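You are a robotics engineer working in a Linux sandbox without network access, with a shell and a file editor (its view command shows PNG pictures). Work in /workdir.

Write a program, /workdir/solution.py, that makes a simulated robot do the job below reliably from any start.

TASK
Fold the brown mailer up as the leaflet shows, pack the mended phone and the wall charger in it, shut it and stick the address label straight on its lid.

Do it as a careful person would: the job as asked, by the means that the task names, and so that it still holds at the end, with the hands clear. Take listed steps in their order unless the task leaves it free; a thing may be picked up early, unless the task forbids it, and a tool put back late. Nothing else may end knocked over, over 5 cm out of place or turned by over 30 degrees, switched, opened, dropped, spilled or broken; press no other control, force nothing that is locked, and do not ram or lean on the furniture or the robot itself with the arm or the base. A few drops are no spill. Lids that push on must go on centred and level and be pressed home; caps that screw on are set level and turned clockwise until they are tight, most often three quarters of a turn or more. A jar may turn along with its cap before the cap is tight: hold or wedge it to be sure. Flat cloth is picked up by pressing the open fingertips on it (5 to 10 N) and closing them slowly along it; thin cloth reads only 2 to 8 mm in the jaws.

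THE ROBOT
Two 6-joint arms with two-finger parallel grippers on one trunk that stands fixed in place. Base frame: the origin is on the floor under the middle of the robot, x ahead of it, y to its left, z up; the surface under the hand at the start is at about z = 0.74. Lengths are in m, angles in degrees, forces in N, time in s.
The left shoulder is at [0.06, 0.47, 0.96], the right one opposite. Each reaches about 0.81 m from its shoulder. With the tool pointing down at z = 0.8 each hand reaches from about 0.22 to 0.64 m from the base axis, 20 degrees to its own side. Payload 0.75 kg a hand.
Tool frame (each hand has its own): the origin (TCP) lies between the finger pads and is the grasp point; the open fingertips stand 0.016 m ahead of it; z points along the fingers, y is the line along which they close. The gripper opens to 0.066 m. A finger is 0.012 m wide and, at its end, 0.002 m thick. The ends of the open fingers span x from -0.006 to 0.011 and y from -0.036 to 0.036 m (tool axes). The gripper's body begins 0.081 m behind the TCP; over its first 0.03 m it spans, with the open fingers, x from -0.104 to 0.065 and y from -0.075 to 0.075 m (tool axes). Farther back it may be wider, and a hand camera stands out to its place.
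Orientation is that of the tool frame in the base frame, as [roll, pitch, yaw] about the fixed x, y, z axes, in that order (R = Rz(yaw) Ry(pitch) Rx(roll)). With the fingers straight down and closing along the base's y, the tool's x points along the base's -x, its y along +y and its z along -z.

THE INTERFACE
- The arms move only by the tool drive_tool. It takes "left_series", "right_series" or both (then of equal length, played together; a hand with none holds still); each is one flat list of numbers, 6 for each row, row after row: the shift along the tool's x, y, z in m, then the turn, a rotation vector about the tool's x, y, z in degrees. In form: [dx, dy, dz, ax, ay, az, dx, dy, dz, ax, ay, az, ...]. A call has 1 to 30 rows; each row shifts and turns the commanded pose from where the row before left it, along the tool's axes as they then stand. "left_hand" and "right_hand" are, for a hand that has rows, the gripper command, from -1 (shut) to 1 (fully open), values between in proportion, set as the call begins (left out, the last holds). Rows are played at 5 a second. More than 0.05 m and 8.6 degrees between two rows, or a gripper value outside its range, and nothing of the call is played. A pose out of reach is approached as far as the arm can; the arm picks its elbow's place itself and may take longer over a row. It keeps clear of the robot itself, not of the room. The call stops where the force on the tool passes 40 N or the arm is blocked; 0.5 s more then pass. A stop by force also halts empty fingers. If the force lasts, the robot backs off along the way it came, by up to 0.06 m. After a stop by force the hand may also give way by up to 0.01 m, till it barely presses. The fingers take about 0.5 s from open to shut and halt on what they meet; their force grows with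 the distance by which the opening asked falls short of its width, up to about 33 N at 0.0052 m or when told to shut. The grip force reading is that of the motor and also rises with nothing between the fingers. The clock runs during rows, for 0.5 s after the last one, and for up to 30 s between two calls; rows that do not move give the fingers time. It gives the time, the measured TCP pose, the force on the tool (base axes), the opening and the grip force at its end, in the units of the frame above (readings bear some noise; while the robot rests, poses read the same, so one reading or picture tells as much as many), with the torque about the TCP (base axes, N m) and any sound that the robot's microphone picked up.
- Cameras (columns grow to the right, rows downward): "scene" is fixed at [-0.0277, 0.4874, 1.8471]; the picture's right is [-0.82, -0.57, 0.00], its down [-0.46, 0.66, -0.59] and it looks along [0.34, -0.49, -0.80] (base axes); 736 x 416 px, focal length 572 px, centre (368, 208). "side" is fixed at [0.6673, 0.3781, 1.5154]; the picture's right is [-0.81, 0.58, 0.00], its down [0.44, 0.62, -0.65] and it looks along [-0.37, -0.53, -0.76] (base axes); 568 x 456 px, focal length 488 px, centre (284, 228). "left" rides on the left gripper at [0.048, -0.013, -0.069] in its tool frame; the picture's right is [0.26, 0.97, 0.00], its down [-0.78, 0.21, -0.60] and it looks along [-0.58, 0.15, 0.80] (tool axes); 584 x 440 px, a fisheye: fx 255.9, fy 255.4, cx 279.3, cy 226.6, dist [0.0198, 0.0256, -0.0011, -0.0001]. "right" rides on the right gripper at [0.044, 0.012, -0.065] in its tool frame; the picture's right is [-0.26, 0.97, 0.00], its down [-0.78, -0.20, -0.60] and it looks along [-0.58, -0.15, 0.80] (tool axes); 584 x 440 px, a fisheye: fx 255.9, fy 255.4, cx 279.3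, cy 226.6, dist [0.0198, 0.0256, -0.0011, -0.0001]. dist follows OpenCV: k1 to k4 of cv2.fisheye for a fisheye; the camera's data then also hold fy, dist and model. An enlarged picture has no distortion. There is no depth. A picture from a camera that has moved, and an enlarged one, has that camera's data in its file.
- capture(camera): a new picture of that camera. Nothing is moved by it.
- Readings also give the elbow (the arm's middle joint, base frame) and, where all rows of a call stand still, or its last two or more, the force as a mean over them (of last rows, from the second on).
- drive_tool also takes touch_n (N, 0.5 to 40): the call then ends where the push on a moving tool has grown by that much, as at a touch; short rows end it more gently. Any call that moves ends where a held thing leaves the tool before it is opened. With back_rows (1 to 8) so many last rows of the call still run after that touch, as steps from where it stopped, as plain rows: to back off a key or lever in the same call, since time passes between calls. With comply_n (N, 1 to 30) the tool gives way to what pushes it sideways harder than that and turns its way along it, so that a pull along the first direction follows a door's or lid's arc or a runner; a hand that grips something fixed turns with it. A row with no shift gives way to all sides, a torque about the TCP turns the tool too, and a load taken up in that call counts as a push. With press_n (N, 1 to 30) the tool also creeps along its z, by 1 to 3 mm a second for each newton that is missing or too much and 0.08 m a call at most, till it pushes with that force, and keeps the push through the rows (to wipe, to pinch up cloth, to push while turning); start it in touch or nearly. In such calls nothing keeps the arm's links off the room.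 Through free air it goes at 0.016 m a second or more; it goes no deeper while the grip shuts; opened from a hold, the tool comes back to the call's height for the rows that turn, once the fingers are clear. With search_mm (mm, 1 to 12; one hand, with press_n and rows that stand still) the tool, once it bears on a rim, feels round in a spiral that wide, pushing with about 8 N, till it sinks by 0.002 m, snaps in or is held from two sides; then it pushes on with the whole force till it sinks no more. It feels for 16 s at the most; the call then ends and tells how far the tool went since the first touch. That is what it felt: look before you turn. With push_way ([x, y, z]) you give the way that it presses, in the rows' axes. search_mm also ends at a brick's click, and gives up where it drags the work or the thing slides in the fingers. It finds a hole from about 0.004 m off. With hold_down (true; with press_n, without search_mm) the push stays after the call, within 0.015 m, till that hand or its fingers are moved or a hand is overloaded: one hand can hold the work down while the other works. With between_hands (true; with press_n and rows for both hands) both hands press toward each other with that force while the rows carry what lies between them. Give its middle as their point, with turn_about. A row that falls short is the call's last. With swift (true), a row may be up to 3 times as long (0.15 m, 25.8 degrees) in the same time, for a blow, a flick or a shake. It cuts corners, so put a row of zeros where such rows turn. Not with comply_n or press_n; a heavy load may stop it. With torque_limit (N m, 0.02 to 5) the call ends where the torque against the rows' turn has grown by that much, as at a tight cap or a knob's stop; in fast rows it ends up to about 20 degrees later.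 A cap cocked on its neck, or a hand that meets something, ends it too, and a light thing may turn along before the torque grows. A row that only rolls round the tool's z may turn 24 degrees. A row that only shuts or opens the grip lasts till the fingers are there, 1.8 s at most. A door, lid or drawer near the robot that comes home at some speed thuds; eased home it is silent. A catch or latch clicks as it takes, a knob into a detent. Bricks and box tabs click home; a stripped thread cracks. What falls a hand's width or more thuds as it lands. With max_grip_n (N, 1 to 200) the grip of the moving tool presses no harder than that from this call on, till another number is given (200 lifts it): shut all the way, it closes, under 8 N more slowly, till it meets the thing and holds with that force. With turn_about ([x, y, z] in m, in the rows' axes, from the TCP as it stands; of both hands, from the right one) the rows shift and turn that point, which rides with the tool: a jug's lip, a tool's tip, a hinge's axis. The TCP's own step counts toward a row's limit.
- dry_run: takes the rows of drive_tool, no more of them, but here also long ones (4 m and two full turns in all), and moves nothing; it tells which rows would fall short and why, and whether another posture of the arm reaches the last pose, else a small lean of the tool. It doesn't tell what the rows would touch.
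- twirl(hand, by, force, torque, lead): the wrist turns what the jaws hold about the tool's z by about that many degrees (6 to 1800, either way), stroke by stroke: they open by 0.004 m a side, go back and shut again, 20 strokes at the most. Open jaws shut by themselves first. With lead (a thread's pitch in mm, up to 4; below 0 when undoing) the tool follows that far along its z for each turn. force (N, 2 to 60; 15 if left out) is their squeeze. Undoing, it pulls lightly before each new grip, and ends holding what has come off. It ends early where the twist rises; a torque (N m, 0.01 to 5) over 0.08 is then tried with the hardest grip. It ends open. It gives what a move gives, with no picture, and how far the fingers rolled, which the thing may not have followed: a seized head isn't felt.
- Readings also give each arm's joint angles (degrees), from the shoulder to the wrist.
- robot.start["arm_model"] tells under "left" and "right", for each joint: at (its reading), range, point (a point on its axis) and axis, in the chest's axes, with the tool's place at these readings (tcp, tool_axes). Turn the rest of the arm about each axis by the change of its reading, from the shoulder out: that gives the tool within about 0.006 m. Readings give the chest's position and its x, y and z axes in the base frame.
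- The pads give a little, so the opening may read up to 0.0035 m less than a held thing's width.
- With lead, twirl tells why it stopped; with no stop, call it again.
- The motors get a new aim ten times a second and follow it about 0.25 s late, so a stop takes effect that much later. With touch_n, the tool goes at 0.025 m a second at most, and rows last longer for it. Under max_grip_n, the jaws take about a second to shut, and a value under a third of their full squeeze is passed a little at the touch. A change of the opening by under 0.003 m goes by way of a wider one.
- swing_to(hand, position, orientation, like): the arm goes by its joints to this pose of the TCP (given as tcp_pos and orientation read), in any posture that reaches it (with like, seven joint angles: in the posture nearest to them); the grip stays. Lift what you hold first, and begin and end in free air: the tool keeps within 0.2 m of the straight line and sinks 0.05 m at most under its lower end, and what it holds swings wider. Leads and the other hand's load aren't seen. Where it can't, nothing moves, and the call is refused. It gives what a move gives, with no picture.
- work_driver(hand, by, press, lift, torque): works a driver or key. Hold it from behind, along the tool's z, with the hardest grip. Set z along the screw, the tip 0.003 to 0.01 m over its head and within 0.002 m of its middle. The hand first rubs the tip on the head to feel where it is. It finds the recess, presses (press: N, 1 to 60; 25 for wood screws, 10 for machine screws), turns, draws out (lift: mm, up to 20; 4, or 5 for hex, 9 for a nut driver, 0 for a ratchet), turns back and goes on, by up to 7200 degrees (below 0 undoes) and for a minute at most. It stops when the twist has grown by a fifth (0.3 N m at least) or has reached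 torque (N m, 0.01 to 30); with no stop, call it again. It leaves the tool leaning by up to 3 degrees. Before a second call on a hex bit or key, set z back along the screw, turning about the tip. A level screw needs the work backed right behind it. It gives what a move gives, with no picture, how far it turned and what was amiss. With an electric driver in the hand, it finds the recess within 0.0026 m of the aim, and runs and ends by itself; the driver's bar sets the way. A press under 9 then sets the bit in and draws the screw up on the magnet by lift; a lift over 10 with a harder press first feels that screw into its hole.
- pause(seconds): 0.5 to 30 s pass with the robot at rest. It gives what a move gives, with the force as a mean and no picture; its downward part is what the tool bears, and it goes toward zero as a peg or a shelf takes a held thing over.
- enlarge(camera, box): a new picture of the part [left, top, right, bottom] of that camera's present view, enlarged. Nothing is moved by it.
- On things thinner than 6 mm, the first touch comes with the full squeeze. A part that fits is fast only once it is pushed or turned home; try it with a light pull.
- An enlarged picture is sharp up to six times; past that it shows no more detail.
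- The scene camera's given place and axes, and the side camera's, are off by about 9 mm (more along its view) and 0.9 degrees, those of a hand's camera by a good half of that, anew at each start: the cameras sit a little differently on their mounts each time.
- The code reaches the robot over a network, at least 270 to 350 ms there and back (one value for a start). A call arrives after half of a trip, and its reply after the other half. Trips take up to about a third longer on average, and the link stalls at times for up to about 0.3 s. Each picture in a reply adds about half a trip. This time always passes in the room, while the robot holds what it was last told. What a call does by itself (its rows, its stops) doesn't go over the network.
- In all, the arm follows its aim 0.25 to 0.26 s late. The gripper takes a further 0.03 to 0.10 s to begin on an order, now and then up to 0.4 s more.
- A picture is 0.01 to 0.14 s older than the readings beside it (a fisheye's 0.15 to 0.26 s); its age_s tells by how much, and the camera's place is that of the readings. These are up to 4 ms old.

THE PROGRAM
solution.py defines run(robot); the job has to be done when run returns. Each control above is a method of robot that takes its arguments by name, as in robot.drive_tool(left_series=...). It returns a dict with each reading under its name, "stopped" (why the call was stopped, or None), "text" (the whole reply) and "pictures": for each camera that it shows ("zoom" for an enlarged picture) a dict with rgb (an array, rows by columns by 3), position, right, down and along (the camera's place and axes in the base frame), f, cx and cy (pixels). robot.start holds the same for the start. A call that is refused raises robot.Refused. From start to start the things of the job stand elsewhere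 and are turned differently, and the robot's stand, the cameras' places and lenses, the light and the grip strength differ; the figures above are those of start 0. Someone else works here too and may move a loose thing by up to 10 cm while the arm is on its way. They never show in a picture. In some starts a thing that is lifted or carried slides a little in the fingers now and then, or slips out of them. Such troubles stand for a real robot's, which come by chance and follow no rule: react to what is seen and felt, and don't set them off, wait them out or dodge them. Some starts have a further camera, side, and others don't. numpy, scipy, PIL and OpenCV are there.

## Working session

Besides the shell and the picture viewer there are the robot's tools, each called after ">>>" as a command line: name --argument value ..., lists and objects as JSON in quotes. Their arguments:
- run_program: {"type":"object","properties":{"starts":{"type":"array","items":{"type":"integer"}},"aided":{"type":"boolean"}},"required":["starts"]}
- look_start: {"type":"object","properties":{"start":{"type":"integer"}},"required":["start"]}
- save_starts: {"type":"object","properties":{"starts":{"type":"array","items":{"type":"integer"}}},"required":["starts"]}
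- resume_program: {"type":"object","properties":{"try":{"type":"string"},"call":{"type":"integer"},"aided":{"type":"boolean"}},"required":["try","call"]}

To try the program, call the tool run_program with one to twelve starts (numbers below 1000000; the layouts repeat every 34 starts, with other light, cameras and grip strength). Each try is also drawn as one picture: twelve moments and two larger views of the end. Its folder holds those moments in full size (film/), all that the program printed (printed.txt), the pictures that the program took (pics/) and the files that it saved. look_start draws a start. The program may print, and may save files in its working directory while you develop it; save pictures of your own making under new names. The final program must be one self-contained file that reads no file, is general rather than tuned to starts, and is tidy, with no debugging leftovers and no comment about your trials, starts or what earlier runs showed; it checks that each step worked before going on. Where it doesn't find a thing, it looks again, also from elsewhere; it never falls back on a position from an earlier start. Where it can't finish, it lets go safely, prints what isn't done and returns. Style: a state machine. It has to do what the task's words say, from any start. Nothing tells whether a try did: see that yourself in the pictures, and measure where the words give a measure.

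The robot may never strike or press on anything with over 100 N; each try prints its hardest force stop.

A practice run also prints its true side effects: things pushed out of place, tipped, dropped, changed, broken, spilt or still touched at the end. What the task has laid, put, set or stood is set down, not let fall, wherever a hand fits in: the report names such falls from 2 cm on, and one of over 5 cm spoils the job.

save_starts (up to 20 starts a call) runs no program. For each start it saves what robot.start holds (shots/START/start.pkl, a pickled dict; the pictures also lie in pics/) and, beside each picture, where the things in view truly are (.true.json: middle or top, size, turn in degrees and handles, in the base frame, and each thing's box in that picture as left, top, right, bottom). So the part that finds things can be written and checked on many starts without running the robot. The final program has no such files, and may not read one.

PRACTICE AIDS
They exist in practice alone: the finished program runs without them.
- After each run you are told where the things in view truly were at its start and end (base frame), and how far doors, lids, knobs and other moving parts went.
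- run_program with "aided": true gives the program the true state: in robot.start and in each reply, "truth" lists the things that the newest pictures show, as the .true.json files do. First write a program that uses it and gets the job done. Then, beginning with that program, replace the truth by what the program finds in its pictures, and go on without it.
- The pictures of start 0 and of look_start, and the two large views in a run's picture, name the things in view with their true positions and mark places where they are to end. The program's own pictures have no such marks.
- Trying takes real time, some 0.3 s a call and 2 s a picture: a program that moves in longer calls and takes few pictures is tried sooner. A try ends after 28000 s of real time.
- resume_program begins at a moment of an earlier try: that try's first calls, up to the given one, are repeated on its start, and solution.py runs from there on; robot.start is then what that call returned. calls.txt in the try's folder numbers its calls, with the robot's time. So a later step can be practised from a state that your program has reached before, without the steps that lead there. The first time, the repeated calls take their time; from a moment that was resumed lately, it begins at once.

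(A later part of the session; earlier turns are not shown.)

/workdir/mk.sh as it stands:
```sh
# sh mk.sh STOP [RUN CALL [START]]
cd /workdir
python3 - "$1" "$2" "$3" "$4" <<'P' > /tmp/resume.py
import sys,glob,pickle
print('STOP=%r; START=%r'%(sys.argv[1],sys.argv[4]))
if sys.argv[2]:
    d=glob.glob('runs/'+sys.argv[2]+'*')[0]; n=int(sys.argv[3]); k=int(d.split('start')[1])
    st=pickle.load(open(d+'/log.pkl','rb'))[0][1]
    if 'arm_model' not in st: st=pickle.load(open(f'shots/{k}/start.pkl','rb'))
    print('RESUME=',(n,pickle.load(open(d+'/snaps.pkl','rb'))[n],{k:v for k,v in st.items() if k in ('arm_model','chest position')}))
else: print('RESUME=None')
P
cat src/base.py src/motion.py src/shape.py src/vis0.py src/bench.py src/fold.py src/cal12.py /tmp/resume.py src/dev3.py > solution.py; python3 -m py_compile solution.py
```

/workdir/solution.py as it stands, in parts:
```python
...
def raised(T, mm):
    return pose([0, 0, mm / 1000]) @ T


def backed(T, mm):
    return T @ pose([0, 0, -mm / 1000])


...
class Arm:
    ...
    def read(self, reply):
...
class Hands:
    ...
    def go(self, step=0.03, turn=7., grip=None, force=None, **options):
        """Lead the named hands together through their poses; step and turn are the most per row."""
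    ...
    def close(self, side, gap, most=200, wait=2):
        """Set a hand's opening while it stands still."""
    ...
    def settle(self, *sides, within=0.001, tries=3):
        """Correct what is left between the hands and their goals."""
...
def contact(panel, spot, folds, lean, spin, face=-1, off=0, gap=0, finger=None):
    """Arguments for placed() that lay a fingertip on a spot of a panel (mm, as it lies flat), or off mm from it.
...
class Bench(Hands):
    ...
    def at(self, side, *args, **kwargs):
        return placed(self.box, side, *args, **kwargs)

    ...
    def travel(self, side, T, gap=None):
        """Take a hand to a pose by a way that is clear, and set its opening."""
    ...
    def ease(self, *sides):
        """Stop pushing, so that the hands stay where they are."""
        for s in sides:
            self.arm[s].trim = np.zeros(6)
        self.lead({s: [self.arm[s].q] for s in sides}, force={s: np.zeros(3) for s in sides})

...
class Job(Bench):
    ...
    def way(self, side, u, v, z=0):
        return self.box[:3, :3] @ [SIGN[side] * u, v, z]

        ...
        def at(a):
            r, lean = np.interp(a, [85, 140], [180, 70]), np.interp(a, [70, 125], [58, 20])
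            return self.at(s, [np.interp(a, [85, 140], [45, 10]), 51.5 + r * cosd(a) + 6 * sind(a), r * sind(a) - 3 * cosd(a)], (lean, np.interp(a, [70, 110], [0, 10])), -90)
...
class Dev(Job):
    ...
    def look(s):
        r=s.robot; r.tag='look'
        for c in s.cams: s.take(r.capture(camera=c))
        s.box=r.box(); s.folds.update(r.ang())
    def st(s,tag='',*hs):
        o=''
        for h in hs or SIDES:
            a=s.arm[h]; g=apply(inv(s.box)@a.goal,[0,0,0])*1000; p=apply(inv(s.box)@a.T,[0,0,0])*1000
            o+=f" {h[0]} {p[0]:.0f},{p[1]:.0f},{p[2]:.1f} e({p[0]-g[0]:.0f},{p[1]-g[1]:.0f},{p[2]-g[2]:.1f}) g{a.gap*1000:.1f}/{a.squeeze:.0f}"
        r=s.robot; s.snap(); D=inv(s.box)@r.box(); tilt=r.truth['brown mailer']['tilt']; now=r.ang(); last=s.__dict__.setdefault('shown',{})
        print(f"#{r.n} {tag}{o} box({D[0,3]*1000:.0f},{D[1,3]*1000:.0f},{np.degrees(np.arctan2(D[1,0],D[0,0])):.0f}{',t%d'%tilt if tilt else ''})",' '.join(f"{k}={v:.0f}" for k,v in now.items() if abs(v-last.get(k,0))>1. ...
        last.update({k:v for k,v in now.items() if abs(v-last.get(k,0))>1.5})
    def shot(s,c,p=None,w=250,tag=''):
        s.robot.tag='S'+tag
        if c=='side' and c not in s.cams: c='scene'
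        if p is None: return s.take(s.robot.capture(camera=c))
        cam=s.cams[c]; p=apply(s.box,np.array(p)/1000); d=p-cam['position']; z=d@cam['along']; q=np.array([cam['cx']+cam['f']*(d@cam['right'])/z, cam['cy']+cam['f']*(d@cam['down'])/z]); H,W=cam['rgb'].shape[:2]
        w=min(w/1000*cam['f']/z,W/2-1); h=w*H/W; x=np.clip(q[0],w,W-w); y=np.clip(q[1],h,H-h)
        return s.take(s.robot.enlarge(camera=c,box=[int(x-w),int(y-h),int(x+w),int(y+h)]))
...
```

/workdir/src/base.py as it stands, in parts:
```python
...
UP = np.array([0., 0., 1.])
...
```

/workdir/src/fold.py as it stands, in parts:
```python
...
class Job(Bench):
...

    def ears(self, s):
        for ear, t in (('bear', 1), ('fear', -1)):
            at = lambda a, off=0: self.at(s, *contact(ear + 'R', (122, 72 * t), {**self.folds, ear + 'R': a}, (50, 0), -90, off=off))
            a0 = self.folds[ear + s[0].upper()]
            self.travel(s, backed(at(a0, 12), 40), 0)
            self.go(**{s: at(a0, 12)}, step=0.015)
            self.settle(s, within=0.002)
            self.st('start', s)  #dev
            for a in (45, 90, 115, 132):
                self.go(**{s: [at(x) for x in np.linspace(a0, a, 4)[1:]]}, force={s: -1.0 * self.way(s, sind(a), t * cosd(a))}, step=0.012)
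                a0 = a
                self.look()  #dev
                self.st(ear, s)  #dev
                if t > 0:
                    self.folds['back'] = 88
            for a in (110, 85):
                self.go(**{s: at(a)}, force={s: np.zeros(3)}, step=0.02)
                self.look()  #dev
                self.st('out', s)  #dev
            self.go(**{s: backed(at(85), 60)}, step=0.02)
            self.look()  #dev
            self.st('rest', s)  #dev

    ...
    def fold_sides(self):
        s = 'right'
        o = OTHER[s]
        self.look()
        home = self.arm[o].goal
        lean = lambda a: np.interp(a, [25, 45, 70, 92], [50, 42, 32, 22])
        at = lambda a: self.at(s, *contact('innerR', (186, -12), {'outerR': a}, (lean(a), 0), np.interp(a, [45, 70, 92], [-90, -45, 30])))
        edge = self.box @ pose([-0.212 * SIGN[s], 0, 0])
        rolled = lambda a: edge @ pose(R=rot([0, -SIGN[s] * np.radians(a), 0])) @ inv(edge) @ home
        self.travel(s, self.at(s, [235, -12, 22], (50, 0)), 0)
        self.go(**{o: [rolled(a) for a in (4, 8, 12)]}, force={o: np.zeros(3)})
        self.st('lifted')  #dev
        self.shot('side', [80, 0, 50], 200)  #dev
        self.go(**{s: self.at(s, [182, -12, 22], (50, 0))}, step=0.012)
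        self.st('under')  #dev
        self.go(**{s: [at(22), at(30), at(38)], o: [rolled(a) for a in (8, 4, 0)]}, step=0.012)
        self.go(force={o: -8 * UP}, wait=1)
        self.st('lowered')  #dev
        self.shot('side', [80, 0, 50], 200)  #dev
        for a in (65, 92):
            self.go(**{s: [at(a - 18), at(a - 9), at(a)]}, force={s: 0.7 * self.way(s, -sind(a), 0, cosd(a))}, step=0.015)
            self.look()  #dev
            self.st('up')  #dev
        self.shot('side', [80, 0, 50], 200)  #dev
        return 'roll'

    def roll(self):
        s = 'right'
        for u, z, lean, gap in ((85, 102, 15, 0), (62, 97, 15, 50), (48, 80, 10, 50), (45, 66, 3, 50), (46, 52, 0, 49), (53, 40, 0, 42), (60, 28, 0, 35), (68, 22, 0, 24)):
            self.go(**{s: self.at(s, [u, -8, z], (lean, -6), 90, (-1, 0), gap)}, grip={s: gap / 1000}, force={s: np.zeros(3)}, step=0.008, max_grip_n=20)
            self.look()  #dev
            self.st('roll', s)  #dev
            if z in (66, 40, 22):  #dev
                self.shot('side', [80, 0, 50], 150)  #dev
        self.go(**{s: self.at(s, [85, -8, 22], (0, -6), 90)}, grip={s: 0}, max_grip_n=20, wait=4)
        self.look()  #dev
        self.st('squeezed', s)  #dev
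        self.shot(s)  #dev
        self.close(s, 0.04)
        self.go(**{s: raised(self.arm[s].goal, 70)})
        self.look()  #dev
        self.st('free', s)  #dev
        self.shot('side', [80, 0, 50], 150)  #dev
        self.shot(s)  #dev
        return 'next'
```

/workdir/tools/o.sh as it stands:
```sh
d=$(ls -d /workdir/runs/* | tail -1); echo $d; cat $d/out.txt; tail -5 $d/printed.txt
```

View /workdir/view/a.png

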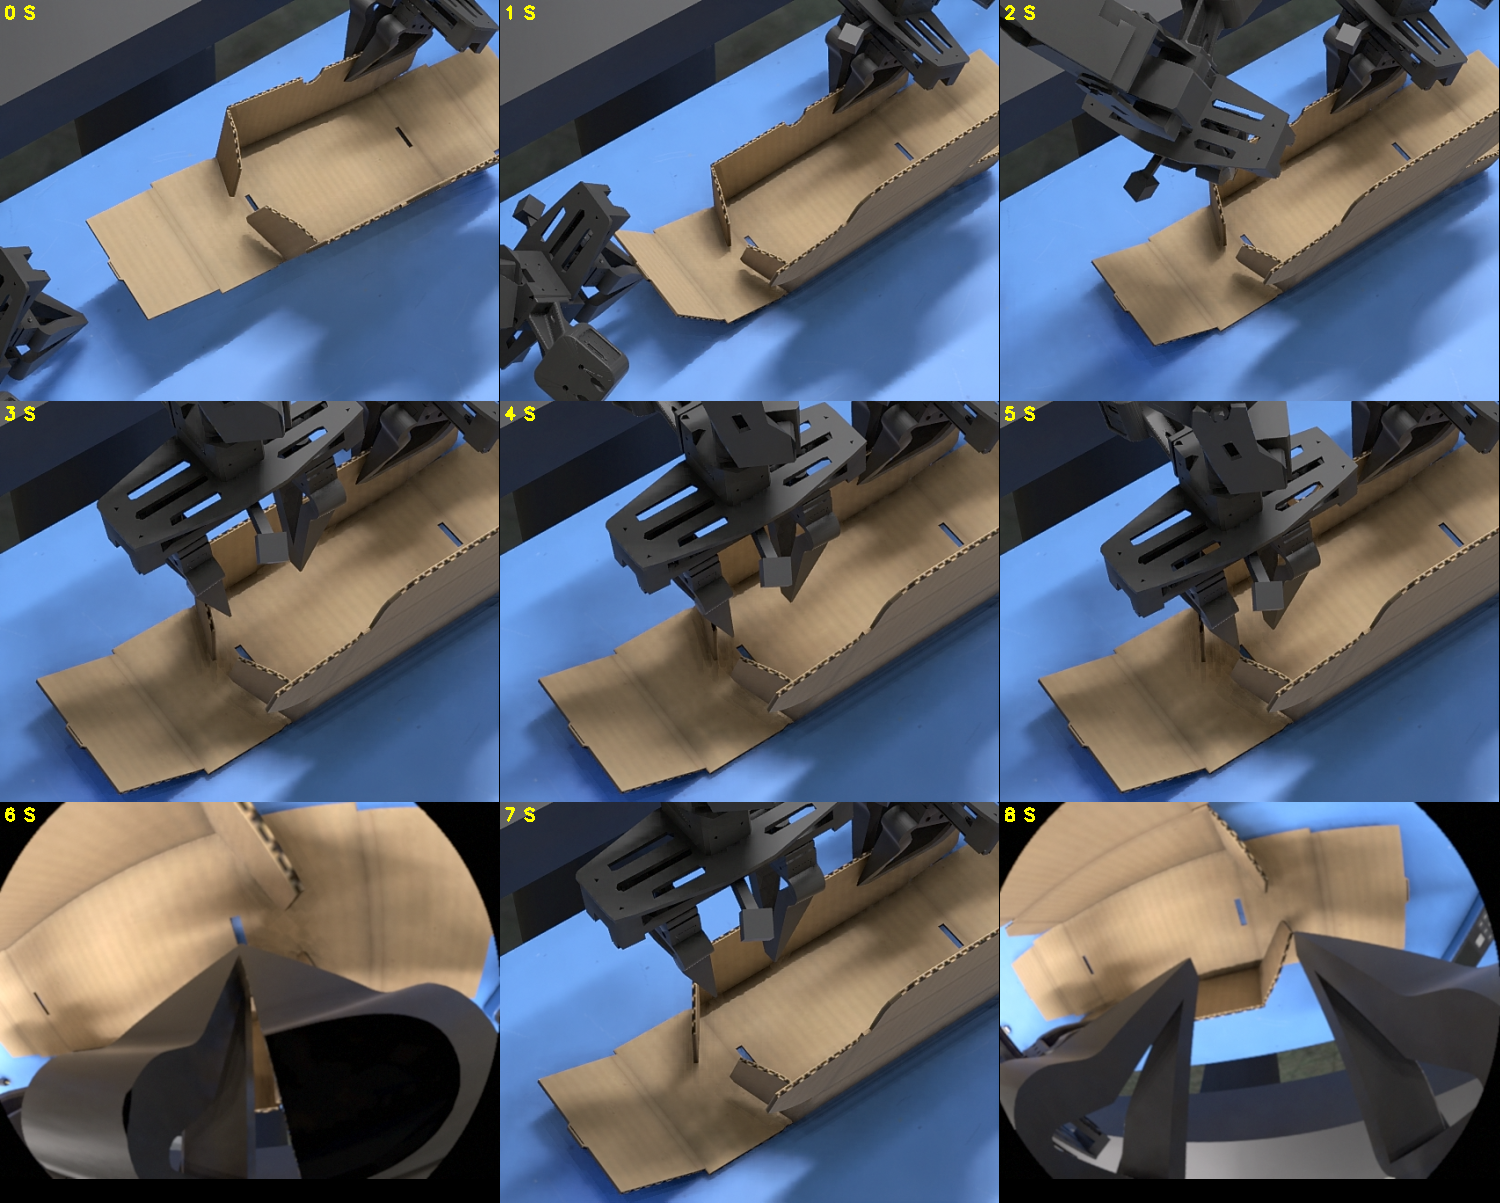

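```bash
cd /workdir; python3 - <<'E'
s=open('src/fold.py').read()
s=s.replace('''    def ears(self, s):
        for ear, t in (('bear', 1), ('fear', -1)):''','''    def ears(self, s, which=(('bear', 1), ('fear', -1))):
        for ear, t in which:''')
s=s.replace("for a in (45, 90, 115, 132):","for a in (45, 90, 120, 135 if t > 0 else 152):")
s=s.replace('''            if z in (66, 40, 22):  #dev''','''            if z in (40,):  #dev''')
open('src/fold.py','w').write(s)
E
sh mk.sh next 044 158 probe; cat >> solution.py <<'E'
def probe(self):
    self.ears('right',[('fear',-1)]); return 'fold_sides'
Dev.probe=probe
E
```

```text
(no output)
```

>>> resume_program --try "runs/044_start12" --call 158 --aided true

```text
start 12: the program ran to its end; ended at 290 s after 65 calls; force stops 0; side effects: rp mailer front is still touched; rp mailer right side is still touched; rp mailer right inner is still touched; picture: runs/046_start12/film.png
truly, at the start (base frame, m): brown mailer middle [0.332, -0.066, 0.741], turned -85.0 degrees; mended phone middle [0.288, -0.341, 0.748], turned -37.0 degrees; brown mailer inside top [0.336, -0.066, 0.743], turned -85.0 degrees; wall charger middle [0.555, -0.262, 0.749], turned -54.0 degrees; address label middle [0.515, 0.187, 0.815], turned -56.0 degrees; brown mailer left outer wall middle [0.321, 0.051, 0.741], turned to -0.0 degrees (shut 90.0, open 0.0); brown mailer left wall top middle [0.318, 0.084, 0.741], turned to -0.0 degrees (shut 90.0, open 0.0); brown mailer left back ear middle [0.401, 0.048, 0.741], turned to 0.0 degrees (shut 90.0, open 0.0); brown mailer left inner wall middle [0.315, 0.116, 0.741], turned to -0.0 degrees (shut 90.0, open 0.0); brown mailer left front ear middle [0.243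, 0.034, 0.741], turned to -0.0 degrees (shut 90.0, open 0.0); brown mailer left lid wing middle [0.483, 0.046, 0.741], turned to 0.0 degrees (shut 90.0, open 0.0); brown mailer back wall middle [0.412, -0.059, 0.741], turned to -0.0 degrees (shut 90.0, open 0.0); brown mailer front wall middle [0.251, -0.073, 0.741], turned to 0.0 degrees (shut 90.0, open 0.0); brown mailer right inner wall middle [0.348, -0.248, 0.741], turned to -0.0 degrees (shut 90.0, open 0.0); brown mailer right wall top middle [0.345, -0.217, 0.741], turned to -0.0 degrees (shut 90.0, open 0.0); brown mailer right outer wall middle [0.342, -0.184, 0.741], turned to -0.0 degrees (shut 90.0, open 0.0)
truly, at the end (base frame, m): brown mailer middle [0.355, -0.017, 0.742], turned -90.0 degrees; mended phone middle [0.288, -0.341, 0.748], turned -37.0 degrees; brown mailer inside top [0.359, -0.017, 0.743], turned -90.0 degrees; wall charger middle [0.555, -0.262, 0.749], turned -54.0 degrees; address label middle [0.515, 0.187, 0.815], turned -56.0 degrees; brown mailer right inner wall middle [0.355, -0.088, 0.779], turned to 100.9 degrees (shut 90.0, open 0.0); brown mailer right outer wall middle [0.354, -0.106, 0.771], turned to 88.9 degrees (shut 90.0, open 0.0); brown mailer right wall top middle [0.354, -0.103, 0.803], turned to 54.6 degrees (shut 90.0, open 0.0); brown mailer right front ear middle [0.325, -0.102, 0.77], turned to 89.4 degrees (shut 90.0, open 0.0); brown mailer right back ear middle [0.396, -0.102, 0.776], turned to 88.9 degrees (shut 90.0, open 0.0); brown mailer left front ear middle [0.301, 0.091, 0.77], turned to -5.9 degrees (shut 90.0, open 0.0); brown mailer front wall middle [0.303, -0.016, 0.771], turned to 89.7 degrees (shut 90.0, open 0.0); brown mailer left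 outer wall middle [0.355, 0.101, 0.742], turned to 0.8 degrees (shut 90.0, open 0.0); brown mailer back wall middle [0.417, -0.017, 0.769], turned to 67.9 degrees (shut 90.0, open 0.0); brown mailer right lid wing middle [0.446, -0.116, 0.843], turned to 0.1 degrees (shut 90.0, open 0.0); brown mailer left wall top middle [0.355, 0.134, 0.743], turned to 1.2 degrees (shut 90.0, open 0.0)
truly, parts that move: brown mailer left outer wall turns from 90 (shut) to 0 (open) degrees: -0 at the start, -0.9 to 5.8 on the way, 0.8 at the end; brown mailer left wall top turns from 90 (shut) to 0 (open) degrees: -0 at the start, -1 to 3 on the way, 1.2 at the end; brown mailer left back ear turns from 90 (shut) to 0 (open) degrees: 0 at the start, -18.5 to 0.3 on the way, -5.5 at the end; brown mailer left inner wall turns from 90 (shut) to 0 (open) degrees: -0 at the start, -0 to 2.5 on the way, 2.5 at the end; brown mailer left front ear turns from 90 (shut) to 0 (open) degrees: -0 at the start, -6 to -0 on the way, -5.9 at the end; brown mailer left lid wing turns from 90 (shut) to 0 (open) degrees: 0 at the start, 0 to 0.6 on the way, 0.1 at the end; brown mailer back wall turns from 90 (shut) to 0 (open) degrees: -0 at the start, -0 to 145.3 on the way, 67.9 at the end; brown mailer front wall turns from 90 (shut) to 0 (open) degrees: 0 at the start, 0 to 90.7 on the way, 89.7 at the end
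```

```bash
cd /workdir; sh tools/o.sh; python3 tools/mont.py - 1: 3 400
```

```text
/workdir/runs/046_start12
== #158 probe
#162 start r 118,-82,21.5 e(-1,1,-0.2) g0.0/26 box(-1,1,0) bearR=67
#165 fear r 116,-30,21.6 e(0,2,-0.3) g0.0/26 box(0,0,-0) fearR=44
#168 fear r 88,-13,23.0 e(1,2,1.2) g0.0/26 box(0,0,-0) fearR=87
#171 fear r 71,-16,22.7 e(-0,1,0.8) g0.0/26 box(0,0,-0) fearR=119
#174 fear r 57,-25,22.2 e(-0,1,0.4) g0.0/25 box(0,0,-0) fearR=147
#177 out r 76,-12,23.8 e(-0,3,1.9) g0.0/25 box(0,0,-0) fearR=107
#180 out r 90,-11,22.7 e(-1,4,0.8) g0.0/26 box(0,0,-0) fearR=85
#183 rest r 136,-12,61.1 e(-1,3,0.6) g0.0/26 box(0,0,0) fearR=79
== #183 fold_sides
#187 lifted l -53,-54,67.3 e(-0,2,1.6) g1.8/33 r 233,-5,24.5 e(-2,7,2.5) g0.0/25 box(-2,-3,0,t16) outerL=6 topL=3 innerL=2 front=79
#189 under l -55,-54,67.5 e(-2,2,1.7) g1.8/33 r 181,-7,23.0 e(-1,5,1.0) g0.0/26 box(-3,-3,-0,t17) 
#191 lowered l -45,-51,31.4 e(-3,5,0.1) g1.9/33 r 177,-3,45.8 e(-1,9,1.1) g0.0/26 box(-3,2,1) outerL=1 topL=1 front=89 innerR=10 topR=11 outerR=25
#195 up l -44,-52,31.4 e(-3,4,0.1) g1.8/33 r 145,-7,86.6 e(-1,7,3.1) g0.0/26 box(0,0,0,t1) back=70 front=91 outerR=55 fearR=87 bearR=73
#198 up l -43,-52,31.4 e(-2,5,0.1) g1.8/33 r 92,-7,102.1 e(-1,4,2.9) g0.0/25 box(0,0,0) innerR=7 topR=8 outerR=86 fearR=89 bearR=88
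== #199 roll
#202 roll r 86,-2,104.9 e(1,6,2.9) g0.0/26 box(0,0,0) topR=6 outerR=88
#205 roll r 86,-1,95.8 e(0,6,5.2) g49.6/0 box(0,0,0) innerR=14 topR=21 outerR=90 bearR=90
#208 roll r 74,-1,79.6 e(1,7,3.9) g49.6/0 box(0,0,0) innerR=15 topR=46 bearR=93
#211 roll r 69,-1,69.8 e(-1,7,5.1) g49.7/0 box(0,0,-0) innerR=20 topR=60
#214 roll r 69,-1,57.7 e(-2,7,5.7) g49.7/0 box(0,0,-0) innerR=34 topR=66
#217 roll r 72,-1,44.1 e(-2,7,4.1) g41.8/0 box(0,0,-0) innerR=55 topR=68 outerR=87 bearR=88
#221 roll r 73,-1,34.4 e(-5,7,6.4) g36.0/1 box(0,0,-0) back=68 innerR=74 topR=64
  STOP stopped in row 1 (right hand): the held thing left the tool; the commanded pose is now the measured one
[('roll', 870), ('go', 256), ('lead', 277), ('play', 297), ('drive', 305)] Slipped('stopped in row 1 (right hand): the held thing left the tool; the commanded pose is now the measured one')
4
```

```bash
cd /workdir; sh mk.sh next 046 221 probe; cat >> solution.py <<'E'
def probe(self):
    s='right'
    for gap in (24,16,12,0):
        self.close(s,gap/1000,20,wait=4); self.look(); self.st('c',s)
        if gap: self.go(**{s: self.at(s, [85-(gap-10)/2, -8, 20], (0, -6), 90)},sliding=True); self.look(); self.st('m',s)
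    self.close(s,0.03); self.close(s,0,200,wait=4); self.look(); self.st('c',s)
    self.shot('side', [80, 0, 50], 110)
    self.close(s, 0.04)
    self.go(**{s: raised(self.arm[s].goal, 70)})
    self.look(); self.st('free', s)
    self.shot('side', [80, 0, 50], 110); self.shot(s)
    return 'next'
Dev.probe=probe
E
```

```text
(no output)
```

>>> resume_program --try "runs/046_start12" --call 221 --aided true

```text
start 12: the program ran to its end; ended at 315 s after 33 calls; force stops 0; side effects: rp mailer front is still touched; picture: runs/047_start12/film.png
truly, at the start (base frame, m): brown mailer middle [0.332, -0.066, 0.741], turned -85.0 degrees; mended phone middle [0.288, -0.341, 0.748], turned -37.0 degrees; brown mailer inside top [0.336, -0.066, 0.743], turned -85.0 degrees; wall charger middle [0.555, -0.262, 0.749], turned -54.0 degrees; address label middle [0.515, 0.187, 0.815], turned -56.0 degrees; brown mailer left outer wall middle [0.321, 0.051, 0.741], turned to -0.0 degrees (shut 90.0, open 0.0); brown mailer left wall top middle [0.318, 0.084, 0.741], turned to -0.0 degrees (shut 90.0, open 0.0); brown mailer left back ear middle [0.401, 0.048, 0.741], turned to 0.0 degrees (shut 90.0, open 0.0); brown mailer left inner wall middle [0.315, 0.116, 0.741], turned to -0.0 degrees (shut 90.0, open 0.0); brown mailer left front ear middle [0.243, 0.034, 0.741], turned to -0.0 degrees (shut 90.0, open 0.0); brown mailer left lid wing middle [0.483, 0.046, 0.741], turned to 0.0 degrees (shut 90.0, open 0.0); brown mailer back wall middle [0.412, -0.059, 0.741], turned to -0.0 degrees (shut 90.0, open 0.0); brown mailer front wall middle [0.251, -0.073, 0.741], turned to 0.0 degrees (shut 90.0, open 0.0); brown mailer right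 inner wall middle [0.348, -0.248, 0.741], turned to -0.0 degrees (shut 90.0, open 0.0); brown mailer right wall top middle [0.345, -0.217, 0.741], turned to -0.0 degrees (shut 90.0, open 0.0); brown mailer right outer wall middle [0.342, -0.184, 0.741], turned to -0.0 degrees (shut 90.0, open 0.0)
truly, at the end (base frame, m): brown mailer middle [0.351, -0.02, 0.742], turned -91.0 degrees; mended phone middle [0.288, -0.341, 0.748], turned -37.0 degrees; brown mailer inside top [0.355, -0.021, 0.743], turned -91.0 degrees; wall charger middle [0.555, -0.262, 0.749], turned -54.0 degrees; address label middle [0.515, 0.187, 0.815], turned -56.0 degrees; brown mailer right inner wall middle [0.349, -0.118, 0.804], turned to 73.6 degrees (shut 90.0, open 0.0); brown mailer front wall middle [0.299, -0.019, 0.771], turned to 89.5 degrees (shut 90.0, open 0.0); brown mailer left front ear middle [0.299, 0.088, 0.77], turned to -6.0 degrees (shut 90.0, open 0.0); brown mailer right wall top middle [0.349, -0.146, 0.792], turned to 37.4 degrees (shut 90.0, open 0.0); brown mailer right front ear middle [0.32, -0.106, 0.77], turned to 85.9 degrees (shut 90.0, open 0.0); brown mailer right outer wall middle [0.349, -0.127, 0.765], turned to 51.4 degrees (shut 90.0, open 0.0); brown mailer right back ear middle [0.393, -0.114, 0.776], turned to 69.0 degrees (shut 90.0, open 0.0); brown mailer left outer wall middle [0.353, 0.098, 0.742], turned to 0.7 degrees (shut 90.0, open 0.0); brown mailer right lid wing middle [0.445, -0.121, 0.842], turned to 0.1 degrees (shut 90.0, open 0.0); brown mailer left wall top middle [0.354, 0.13, 0.743], turned to 1.1 degrees (shut 90.0, open 0.0); brown mailer back wall middle [0.415, -0.022, 0.769], turned to 66.2 degrees (shut 90.0, open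 0.0)
truly, parts that move: brown mailer left outer wall turns from 90 (shut) to 0 (open) degrees: -0 at the start, -0 to 5.8 on the way, 0.7 at the end; brown mailer left wall top turns from 90 (shut) to 0 (open) degrees: -0 at the start, -0.4 to 2.7 on the way, 1.1 at the end; brown mailer left back ear turns from 90 (shut) to 0 (open) degrees: 0 at the start, -6.1 to 0 on the way, -5.5 at the end; brown mailer left inner wall turns from 90 (shut) to 0 (open) degrees: -0 at the start, -0 to 2.3 on the way, 2.3 at the end; brown mailer left front ear turns from 90 (shut) to 0 (open) degrees: -0 at the start, -6 to -0 on the way, -6 at the end; brown mailer left lid wing turns from 90 (shut) to 0 (open) degrees: 0 at the start, 0 to 0 on the way, 0 at the end; brown mailer back wall turns from 90 (shut) to 0 (open) degrees: -0 at the start, -0 to 73.5 on the way, 66.2 at the end; brown mailer front wall turns from 90 (shut) to 0 (open) degrees: 0 at the start, 0 to 90.3 on the way, 89.5 at the end
```

```bash
cd /workdir; sh tools/o.sh; python3 tools/mont.py - : 3 480
```

```text
/workdir/runs/047_start12
== #221 probe
  STOP stopped in row 3 (right hand): the held thing left the tool; the commanded pose is now the measured one
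#225 c r 78,1,30.5 e(0,-0,0.1) g24.4/2 box(0,0,0) back=68 innerR=99 topR=55 outerR=89
#228 m r 77,-1,25.1 e(-1,7,5.1) g24.5/2 box(0,0,0) innerR=104
#231 c r 80,-1,23.1 e(2,6,3.1) g18.2/13 box(0,0,0) innerR=113 topR=52
#234 m r 80,-1,23.2 e(-2,5,3.2) g18.4/13 box(0,0,0) 
#237 c r 81,-2,23.2 e(-0,4,3.2) g15.5/18 box(0,0,0) innerR=116
#240 m r 82,-2,23.0 e(-1,3,3.0) g13.4/10 box(0,0,-0) innerR=121 topR=50 bearR=90
#243 c r 83,-2,23.0 e(0,3,3.0) g10.5/17 box(0,0,-0) innerR=124 topR=52 outerR=90
#247 c r 84,-2,24.8 e(2,3,4.8) g8.7/33 box(0,0,0) topR=55
#252 free r 82,-5,91.2 e(-1,1,1.2) g40.0/0 box(0,0,0) back=66 innerR=74 topR=37 outerR=51 fearR=86 bearR=69
== #254 next {'topL': 1, 'bearL': -6, 'innerL': 2, 'fearL': -6, 'back': 66, 'front': 90, 'innerR': 74, 'topR': 37, 'outerR': 51, 'fearR': 86, 'bearR': 69, 'tuck': 1}
3
```

View /workdir/view/a.png

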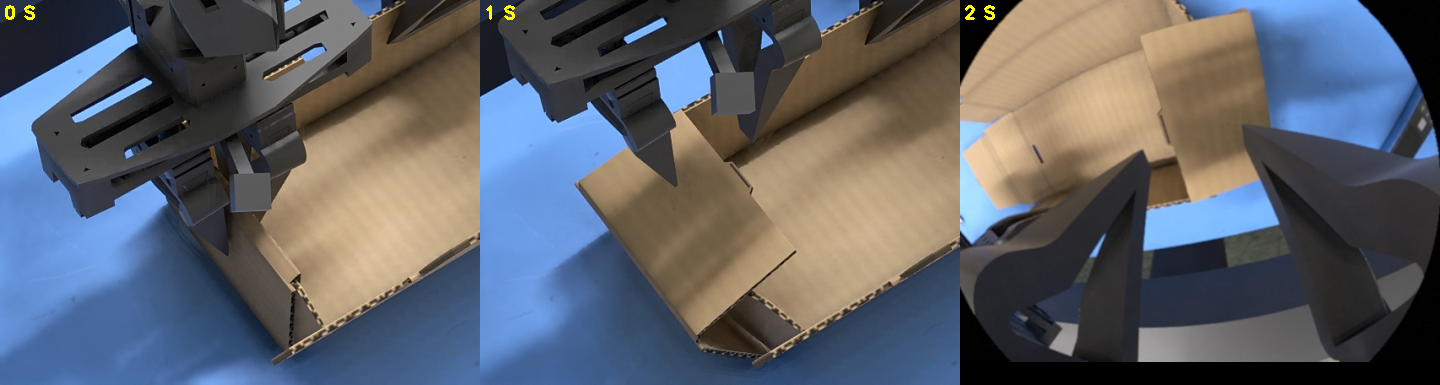

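```bash
cd /workdir; sh mk.sh next 046 183 probe; cat >> solution.py <<'E'
def probe(self):
    s='right'
    self.look()
    def push(amax):
        at=lambda a,off=0:self.at(s,*contact('back',(70,92),{'back':a},(55,12),-90,off=off))
        a0=self.folds['back']
        self.travel(s,backed(at(a0,14),70),0); self.go(**{s:at(a0,14)},step=.02); self.settle(s,within=.002)
        for a in (88,amax):
            self.go(**{s:at(a)},step=.005,force={s:self.way(s,0,-1)}); self.look(); self.st('push',s)
        self.go(**{s:at(70,6)},step=.003,force={s:np.zeros(3)}); self.go(**{s:backed(at(70,10),70)}); self.look(); self.st('rest',s)
    push(97)
    at = lambda a, off=0: self.at(s, *contact('bearR', (122, 72), {'back':88, 'bearR': a}, (50, 0), -90, off=off))
    self.travel(s,backed(at(65,12),50),0)
    for a in (90,120,135,152,135,110,85):
        self.go(**{s:at(a)},step=.008); self.look(); self.st('ear',s)
    self.go(**{s: backed(at(85), 60)}, step=0.02); self.look(); self.st('rest',s)
    push(97); push(108)
    return 'next'
Dev.probe=probe
E
```

```text
(no output)
```

>>> resume_program --try "runs/046_start12" --call 183 --aided true

```text
start 12: the program ran to its end; ended at 333 s after 69 calls; force stops 0; side effects: rp mailer front is still touched; picture: runs/048_start12/film.png
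truly, at the start (base frame, m): brown mailer middle [0.332, -0.066, 0.741], turned -85.0 degrees; mended phone middle [0.288, -0.341, 0.748], turned -37.0 degrees; brown mailer inside top [0.336, -0.066, 0.743], turned -85.0 degrees; wall charger middle [0.555, -0.262, 0.749], turned -54.0 degrees; address label middle [0.515, 0.187, 0.815], turned -56.0 degrees; brown mailer left outer wall middle [0.321, 0.051, 0.741], turned to -0.0 degrees (shut 90.0, open 0.0); brown mailer left wall top middle [0.318, 0.084, 0.741], turned to -0.0 degrees (shut 90.0, open 0.0); brown mailer left back ear middle [0.401, 0.048, 0.741], turned to 0.0 degrees (shut 90.0, open 0.0); brown mailer left inner wall middle [0.315, 0.116, 0.741], turned to -0.0 degrees (shut 90.0, open 0.0); brown mailer left front ear middle [0.243, 0.034, 0.741], turned to -0.0 degrees (shut 90.0, open 0.0); brown mailer left lid wing middle [0.483, 0.046, 0.741], turned to 0.0 degrees (shut 90.0, open 0.0); brown mailer back wall middle [0.412, -0.059, 0.741], turned to -0.0 degrees (shut 90.0, open 0.0); brown mailer front wall middle [0.251, -0.073, 0.741], turned to 0.0 degrees (shut 90.0, open 0.0); brown mailer right inner wall middle [0.348, -0.248, 0.741], turned to -0.0 degrees (shut 90.0, open 0.0); brown mailer right wall top middle [0.345, -0.217, 0.741], turned to -0.0 degrees (shut 90.0, open 0.0); brown mailer right outer wall middle [0.342, -0.184, 0.741], turned to -0.0 degrees (shut 90.0, open 0.0)
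truly, at the end (base frame, m): brown mailer middle [0.352, -0.02, 0.741], turned -92.0 degrees; mended phone middle [0.288, -0.341, 0.748], turned -37.0 degrees; brown mailer inside top [0.356, -0.02, 0.743], turned -92.0 degrees; wall charger middle [0.555, -0.262, 0.749], turned -54.0 degrees; address label middle [0.515, 0.187, 0.815], turned -56.0 degrees; brown mailer left front ear middle [0.302, 0.089, 0.77], turned to -5.9 degrees (shut 90.0, open 0.0); brown mailer front wall middle [0.301, -0.018, 0.771], turned to 89.7 degrees (shut 90.0, open 0.0); brown mailer right lid wing middle [0.416, -0.121, 0.85], turned to 1.5 degrees (shut 90.0, open 0.0); brown mailer left outer wall middle [0.356, 0.098, 0.742], turned to 0.6 degrees (shut 90.0, open 0.0); brown mailer right back ear middle [0.383, -0.11, 0.773], turned to 80.6 degrees (shut 90.0, open 0.0); brown mailer left wall top middle [0.357, 0.131, 0.742], turned to -0.4 degrees (shut 90.0, open 0.0); brown mailer back wall middle [0.408, -0.022, 0.771], turned to 81.3 degrees (shut 90.0, open 0.0); brown mailer left back ear middle [0.414, 0.085, 0.769], turned to -6.1 degrees (shut 90.0, open 0.0); brown mailer right wall top middle [0.347, -0.171, 0.742], turned to 0.0 degrees (shut 90.0, open 0.0); brown mailer right outer wall middle [0.348, -0.138, 0.742], turned to 0.1 degrees (shut 90.0, open 0.0); brown mailer right inner wall middle [0.346, -0.203, 0.742], turned to -0.0 degrees (shut 90.0, open 0.0)
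truly, parts that move: brown mailer left outer wall turns from 90 (shut) to 0 (open) degrees: -0 at the start, -0 to 0.6 on the way, 0.6 at the end; brown mailer left wall top turns from 90 (shut) to 0 (open) degrees: -0 at the start, -0.4 to -0 on the way, -0.4 at the end; brown mailer left back ear turns from 90 (shut) to 0 (open) degrees: 0 at the start, -6.1 to 0 on the way, -6.1 at the end; brown mailer left inner wall turns from 90 (shut) to 0 (open) degrees: -0 at the start, -0 to -0 on the way, -0 at the end; brown mailer left front ear turns from 90 (shut) to 0 (open) degrees: -0 at the start, -6 to -0 on the way, -5.9 at the end; brown mailer left lid wing turns from 90 (shut) to 0 (open) degrees: 0 at the start, 0 to 0.1 on the way, 0.1 at the end; brown mailer back wall turns from 90 (shut) to 0 (open) degrees: -0 at the start, -0 to 92.9 on the way, 81.3 at the end; brown mailer front wall turns from 90 (shut) to 0 (open) degrees: 0 at the start, 0 to 92.8 on the way, 89.7 at the end
```

```bash
cd /workdir; sh tools/o.sh
```

```text
/workdir/runs/048_start12
== #183 probe
#192 push r 69,64,41.1 e(-1,-1,-0.3) g0.0/26 box(0,0,0) back=91 wingR=2
#195 push r 69,57,43.8 e(-1,-0,1.0) g0.0/26 box(0,0,0,t2) back=93 front=92 wingR=4
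#199 rest r 128,103,71.0 e(1,3,1.2) g0.0/25 box(0,0,0) back=81 front=90 wingR=2
#203 ear r 89,23,25.0 e(1,8,2.0) g0.0/26 box(0,0,0) bearR=87
#206 ear r 74,26,24.6 e(3,8,1.6) g0.0/26 box(0,0,0) bearR=119
#209 ear r 63,28,24.8 e(0,6,2.0) g0.0/26 box(0,0,0) back=72 bearR=134
#212 ear r 57,33,25.2 e(1,5,2.6) g0.0/26 box(0,0,0) back=70 bearR=145
#215 ear r 62,28,27.1 e(-1,6,4.3) g0.0/25 box(0,0,0) bearR=133
#218 ear r 75,24,26.7 e(-1,8,3.7) g0.0/25 box(0,0,0) bearR=110
#221 ear r 91,22,26.8 e(-1,7,3.7) g0.0/26 box(0,0,0) bearR=84
#224 rest r 138,22,63.9 e(0,6,2.3) g0.0/26 box(0,0,0) bearR=81
#231 push r 68,61,40.8 e(-1,-3,-0.5) g0.0/26 box(0,0,0) back=91
#234 push r 68,57,43.8 e(-1,-1,1.0) g0.0/26 box(0,0,0,t2) front=92 wingR=4
#238 rest r 128,101,70.7 e(1,2,0.9) g0.0/26 box(0,0,0) back=81 front=90 wingR=2
#245 push r 69,60,40.4 e(-1,-4,-1.0) g0.0/26 box(0,0,0) back=92
#248 push r 69,55,44.8 e(2,4,2.3) g0.0/26 box(0,0,0,t3) front=93
#252 rest r 129,98,70.7 e(1,1,0.9) g0.0/26 box(0,0,0) back=81 front=90
== #252 next {'bearL': -6, 'fearL': -6, 'back': 81, 'front': 90, 'fearR': 78, 'bearR': 81, 'wingR': 2, 'tuck': 1}
```

```bash
cd /workdir; python3 - <<'E'
s=open('src/fold.py').read()
i=s.index("    def roll(self):")
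s=s[:i]+'''    def roll(self):
        s = 'right'
        at = lambda u, z, lean, gap: self.at(s, [u, -8, z], (lean, -6), 90, (-1, 0), gap)
        self.go(**{s: at(85, 102, 15, 0)})
        for u, z, lean, gap in ((62, 97, 15, 50), (48, 78, 10, 50), (45, 63, 3, 50), (46, 48, 0, 49), (53, 36, 0, 42), (60, 25, 0, 35)):
            self.go(**{s: at(u, z, lean, gap)}, grip={s: gap / 1000}, force={s: -UP}, step=0.008, max_grip_n=20, sliding=True)
            self.look()  #dev
            self.st('roll', s)  #dev
        for gap in (24, 14, 0):
            self.go(**{s: self.at(s, [min(85, 92 - gap / 2), -8, 22], (0, -6), 90)}, grip={s: gap / 1000}, max_grip_n=20, wait=3, sliding=True)
            self.look()  #dev
            self.st('squeezed', s)  #dev
        self.shot('side', [80, 0, 50], 110)  #dev
        self.close(s, 0.04)
        self.go(**{s: raised(self.arm[s].goal, 70)})
        self.look()  #dev
        self.st('free', s)  #dev
        self.shot('side', [80, 0, 50], 110)  #dev
        self.shot(s)  #dev
        return 'next'
'''
s=s.replace("        self.shot('side', [80, 0, 50], 200)  #dev\n","")
open('src/fold.py','w').write(s)
E
sh mk.sh next 048 252 fold_sides
```

```text
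(no output)
```

>>> resume_program --try "runs/048_start12" --call 252 --aided true

```text
start 12: the program ran to its end; ended at 383 s after 50 calls; force stops 0; side effects: rp mailer front is still touched; picture: runs/049_start12/film.png
truly, at the start (base frame, m): brown mailer middle [0.332, -0.066, 0.741], turned -85.0 degrees; mended phone middle [0.288, -0.341, 0.748], turned -37.0 degrees; brown mailer inside top [0.336, -0.066, 0.743], turned -85.0 degrees; wall charger middle [0.555, -0.262, 0.749], turned -54.0 degrees; address label middle [0.515, 0.187, 0.815], turned -56.0 degrees; brown mailer left outer wall middle [0.321, 0.051, 0.741], turned to -0.0 degrees (shut 90.0, open 0.0); brown mailer left wall top middle [0.318, 0.084, 0.741], turned to -0.0 degrees (shut 90.0, open 0.0); brown mailer left back ear middle [0.401, 0.048, 0.741], turned to 0.0 degrees (shut 90.0, open 0.0); brown mailer left inner wall middle [0.315, 0.116, 0.741], turned to -0.0 degrees (shut 90.0, open 0.0); brown mailer left front ear middle [0.243, 0.034, 0.741], turned to -0.0 degrees (shut 90.0, open 0.0); brown mailer left lid wing middle [0.483, 0.046, 0.741], turned to 0.0 degrees (shut 90.0, open 0.0); brown mailer back wall middle [0.412, -0.059, 0.741], turned to -0.0 degrees (shut 90.0, open 0.0); brown mailer front wall middle [0.251, -0.073, 0.741], turned to 0.0 degrees (shut 90.0, open 0.0); brown mailer right inner wall middle [0.348, -0.248, 0.741], turned to -0.0 degrees (shut 90.0, open 0.0); brown mailer right wall top middle [0.345, -0.217, 0.741], turned to -0.0 degrees (shut 90.0, open 0.0); brown mailer right outer wall middle [0.342, -0.184, 0.741], turned to -0.0 degrees (shut 90.0, open 0.0)
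truly, at the end (base frame, m): brown mailer middle [0.35, -0.02, 0.742], turned -91.0 degrees; mended phone middle [0.288, -0.341, 0.748], turned -37.0 degrees; brown mailer inside top [0.354, -0.02, 0.743], turned -91.0 degrees; wall charger middle [0.555, -0.262, 0.749], turned -54.0 degrees; address label middle [0.515, 0.187, 0.815], turned -56.0 degrees; brown mailer right inner wall middle [0.348, -0.118, 0.804], turned to 70.1 degrees (shut 90.0, open 0.0); brown mailer front wall middle [0.298, -0.019, 0.771], turned to 89.7 degrees (shut 90.0, open 0.0); brown mailer left front ear middle [0.298, 0.088, 0.77], turned to -6.0 degrees (shut 90.0, open 0.0); brown mailer right wall top middle [0.347, -0.145, 0.791], turned to 38.7 degrees (shut 90.0, open 0.0); brown mailer right front ear middle [0.319, -0.106, 0.77], turned to 86.1 degrees (shut 90.0, open 0.0); brown mailer right lid wing middle [0.419, -0.12, 0.849], turned to 1.4 degrees (shut 90.0, open 0.0); brown mailer right outer wall middle [0.347, -0.127, 0.765], turned to 51.6 degrees (shut 90.0, open 0.0); brown mailer right back ear middle [0.383, -0.109, 0.773], turned to 80.7 degrees (shut 90.0, open 0.0); brown mailer left outer wall middle [0.352, 0.098, 0.742], turned to 0.8 degrees (shut 90.0, open 0.0); brown mailer left wall top middle [0.353, 0.131, 0.743], turned to 1.1 degrees (shut 90.0, open 0.0); brown mailer lid middle [0.422, -0.022, 0.848], turned to 0.5 degrees (shut 90.0, open 0.0)
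truly, parts that move: brown mailer left outer wall turns from 90 (shut) to 0 (open) degrees: -0 at the start, -0 to 5.7 on the way, 0.8 at the end; brown mailer left wall top turns from 90 (shut) to 0 (open) degrees: -0 at the start, -0.4 to 2.8 on the way, 1.1 at the end; brown mailer left back ear turns from 90 (shut) to 0 (open) degrees: 0 at the start, -6.1 to 0 on the way, -6 at the end; brown mailer left inner wall turns from 90 (shut) to 0 (open) degrees: -0 at the start, -0 to 2.3 on the way, 2.3 at the end; brown mailer left front ear turns from 90 (shut) to 0 (open) degrees: -0 at the start, -6 to -0 on the way, -6 at the end; brown mailer left lid wing turns from 90 (shut) to 0 (open) degrees: 0 at the start, 0 to 0.1 on the way, 0.1 at the end; brown mailer back wall turns from 90 (shut) to 0 (open) degrees: -0 at the start, -0 to 92.9 on the way, 78.9 at the end; brown mailer front wall turns from 90 (shut) to 0 (open) degrees: 0 at the start, 0 to 92.8 on the way, 89.7 at the end
```

```bash
cd /workdir; sh tools/o.sh; python3 tools/mont.py - : 3 400
```

```text
/workdir/runs/049_start12
== #252 fold_sides
#256 lifted l -53,-52,67.4 e(0,4,1.7) g1.8/33 r 235,-4,23.1 e(-0,8,1.1) g0.0/25 box(-4,0,1,t16) outerL=6 topL=3 innerL=2 back=78 front=80
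#257 under l -53,-52,67.7 e(0,3,1.9) g1.8/32 r 183,-6,22.1 e(1,6,0.1) g0.0/26 box(-4,-0,1,t16) 
#259 lowered l -45,-52,31.5 e(-2,4,0.2) g1.9/33 r 181,-5,46.6 e(2,7,1.9) g0.0/26 box(-3,2,3) outerL=1 topL=1 front=89 innerR=10 topR=11 outerR=22
#262 up l -44,-53,31.5 e(-2,3,0.2) g1.9/33 r 146,-10,86.8 e(0,9,3.3) g0.0/26 box(0,0,0) outerR=53 fearR=86
#265 up l -44,-52,31.4 e(-2,4,0.2) g1.8/33 r 94,-6,102.3 e(0,6,3.0) g0.0/26 box(0,0,0) back=76 innerR=6 topR=7 outerR=85 fearR=89 bearR=88
== #265 roll
#269 roll r 88,-0,94.1 e(2,7,3.5) g49.6/0 box(0,0,0) innerR=13 topR=22 outerR=90 bearR=90
#272 roll r 76,1,77.6 e(3,8,3.9) g49.6/0 box(0,0,0) innerR=20 topR=44
#275 roll r 71,0,66.5 e(1,8,4.7) g49.7/0 box(0,0,0) innerR=22 topR=61 bearR=94
#278 roll r 71,0,53.3 e(1,8,5.3) g49.7/0 box(0,0,0) innerR=38 topR=68
#281 roll r 73,0,40.2 e(-1,8,4.2) g41.9/0 box(0,0,0) innerR=56 topR=72 outerR=87 bearR=89
#284 roll r 75,-1,30.9 e(-3,7,5.9) g33.5/1 box(0,0,0) innerR=78 topR=68
#287 squeezed r 78,-1,26.4 e(-2,7,4.4) g23.9/1 box(0,0,0) innerR=92 topR=65
  STOP stopped in row 4 (right hand): the held thing left the tool; the commanded pose is now the measured one
  STOP stopped (right hand): the held thing left the tool; the commanded pose is now the measured one
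#292 squeezed r 83,-1,26.3 e(-0,3,4.3) g14.4/1 box(0,0,0) back=78 innerR=118 topR=54 outerR=90
#295 squeezed r 84,-1,25.5 e(0,5,3.5) g8.1/20 box(0,0,0) innerR=121 topR=58
#300 free r 84,-7,89.3 e(0,-1,-2.7) g40.2/0 box(0,0,0) innerR=70 topR=39 outerR=52 fearR=86 bearR=81
== #302 next {'topL': 1, 'bearL': -6, 'innerL': 2, 'fearL': -6, 'back': 79, 'front': 90, 'innerR': 70, 'topR': 39, 'outerR': 52, 'fearR': 86, 'bearR': 81, 'wingR': 1, 'tuck': 1}
3
```

```bash
cd /workdir; sh mk.sh next 049 295 probe; cat >> solution.py <<'E'
def probe(self):
    s='right'
    self.look()
    self.close(s,0.02); self.close(s,0,8,wait=6); self.look(); self.st('c',s)
    for f in (4,8,12,17):
        self.go(**{s:raised(self.arm[s].T,-2)},force={s:-f*UP},wait=2,sliding=True); self.look(); self.st(f'f{f}',s)
    self.shot('side', [80, 0, 50], 80)
    self.ease(s)
    self.close(s, 0.02); self.look(); self.st('open', s)
    self.close(s, 0.04); self.look(); self.st('open', s)
    return 'next'
Dev.probe=probe
E
```

```text
(no output)
```

>>> resume_program --try "runs/049_start12" --call 295 --aided true

```text
start 12: the program ran to its end; ended at 400 s after 26 calls; force stops 0; side effects: rp mailer front is still touched; rp mailer right inner is still touched; picture: runs/050_start12/film.png
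truly, at the start (base frame, m): brown mailer middle [0.332, -0.066, 0.741], turned -85.0 degrees; mended phone middle [0.288, -0.341, 0.748], turned -37.0 degrees; brown mailer inside top [0.336, -0.066, 0.743], turned -85.0 degrees; wall charger middle [0.555, -0.262, 0.749], turned -54.0 degrees; address label middle [0.515, 0.187, 0.815], turned -56.0 degrees; brown mailer left outer wall middle [0.321, 0.051, 0.741], turned to -0.0 degrees (shut 90.0, open 0.0); brown mailer left wall top middle [0.318, 0.084, 0.741], turned to -0.0 degrees (shut 90.0, open 0.0); brown mailer left back ear middle [0.401, 0.048, 0.741], turned to 0.0 degrees (shut 90.0, open 0.0); brown mailer left inner wall middle [0.315, 0.116, 0.741], turned to -0.0 degrees (shut 90.0, open 0.0); brown mailer left front ear middle [0.243, 0.034, 0.741], turned to -0.0 degrees (shut 90.0, open 0.0); brown mailer left lid wing middle [0.483, 0.046, 0.741], turned to 0.0 degrees (shut 90.0, open 0.0); brown mailer back wall middle [0.412, -0.059, 0.741], turned to -0.0 degrees (shut 90.0, open 0.0); brown mailer front wall middle [0.251, -0.073, 0.741], turned to 0.0 degrees (shut 90.0, open 0.0); brown mailer right inner wall middle [0.348, -0.248, 0.741], turned to -0.0 degrees (shut 90.0, open 0.0); brown mailer right wall top middle [0.345, -0.217, 0.741], turned to -0.0 degrees (shut 90.0, open 0.0); brown mailer right outer wall middle [0.342, -0.184, 0.741], turned to -0.0 degrees (shut 90.0, open 0.0)
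truly, at the end (base frame, m): brown mailer middle [0.349, -0.021, 0.742], turned -92.0 degrees; mended phone middle [0.288, -0.341, 0.748], turned -37.0 degrees; brown mailer inside top [0.353, -0.021, 0.743], turned -92.0 degrees; wall charger middle [0.555, -0.262, 0.749], turned -54.0 degrees; address label middle [0.515, 0.187, 0.815], turned -56.0 degrees; brown mailer right outer wall middle [0.346, -0.11, 0.771], turned to 88.5 degrees (shut 90.0, open 0.0); brown mailer right inner wall middle [0.347, -0.092, 0.779], turned to 100.9 degrees (shut 90.0, open 0.0); brown mailer right wall top middle [0.346, -0.108, 0.803], turned to 53.7 degrees (shut 90.0, open 0.0); brown mailer right front ear middle [0.317, -0.105, 0.77], turned to 89.3 degrees (shut 90.0, open 0.0); brown mailer right back ear middle [0.381, -0.107, 0.773], turned to 89.1 degrees (shut 90.0, open 0.0); brown mailer left front ear middle [0.298, 0.088, 0.77], turned to -6.0 degrees (shut 90.0, open 0.0); brown mailer front wall middle [0.297, -0.019, 0.771], turned to 89.8 degrees (shut 90.0, open 0.0); brown mailer left outer wall middle [0.353, 0.097, 0.742], turned to 0.8 degrees (shut 90.0, open 0.0); brown mailer right lid wing middle [0.416, -0.122, 0.849], turned to 1.4 degrees (shut 90.0, open 0.0); brown mailer back wall middle [0.406, -0.023, 0.771], turned to 79.8 degrees (shut 90.0, open 0.0); brown mailer left wall top middle [0.354, 0.13, 0.743], turned to 1.1 degrees (shut 90.0, open 0.0)
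truly, parts that move: brown mailer left outer wall turns from 90 (shut) to 0 (open) degrees: -0 at the start, -0 to 5.7 on the way, 0.8 at the end; brown mailer left wall top turns from 90 (shut) to 0 (open) degrees: -0 at the start, -0.4 to 2.8 on the way, 1.1 at the end; brown mailer left back ear turns from 90 (shut) to 0 (open) degrees: 0 at the start, -6.1 to 0 on the way, -6 at the end; brown mailer left inner wall turns from 90 (shut) to 0 (open) degrees: -0 at the start, -0 to 2.3 on the way, 2.3 at the end; brown mailer left front ear turns from 90 (shut) to 0 (open) degrees: -0 at the start, -6 to -0 on the way, -6 at the end; brown mailer left lid wing turns from 90 (shut) to 0 (open) degrees: 0 at the start, 0 to 0.1 on the way, 0.1 at the end; brown mailer back wall turns from 90 (shut) to 0 (open) degrees: -0 at the start, -0 to 81.3 on the way, 79.8 at the end; brown mailer front wall turns from 90 (shut) to 0 (open) degrees: 0 at the start, 0 to 90 on the way, 89.8 at the end
```

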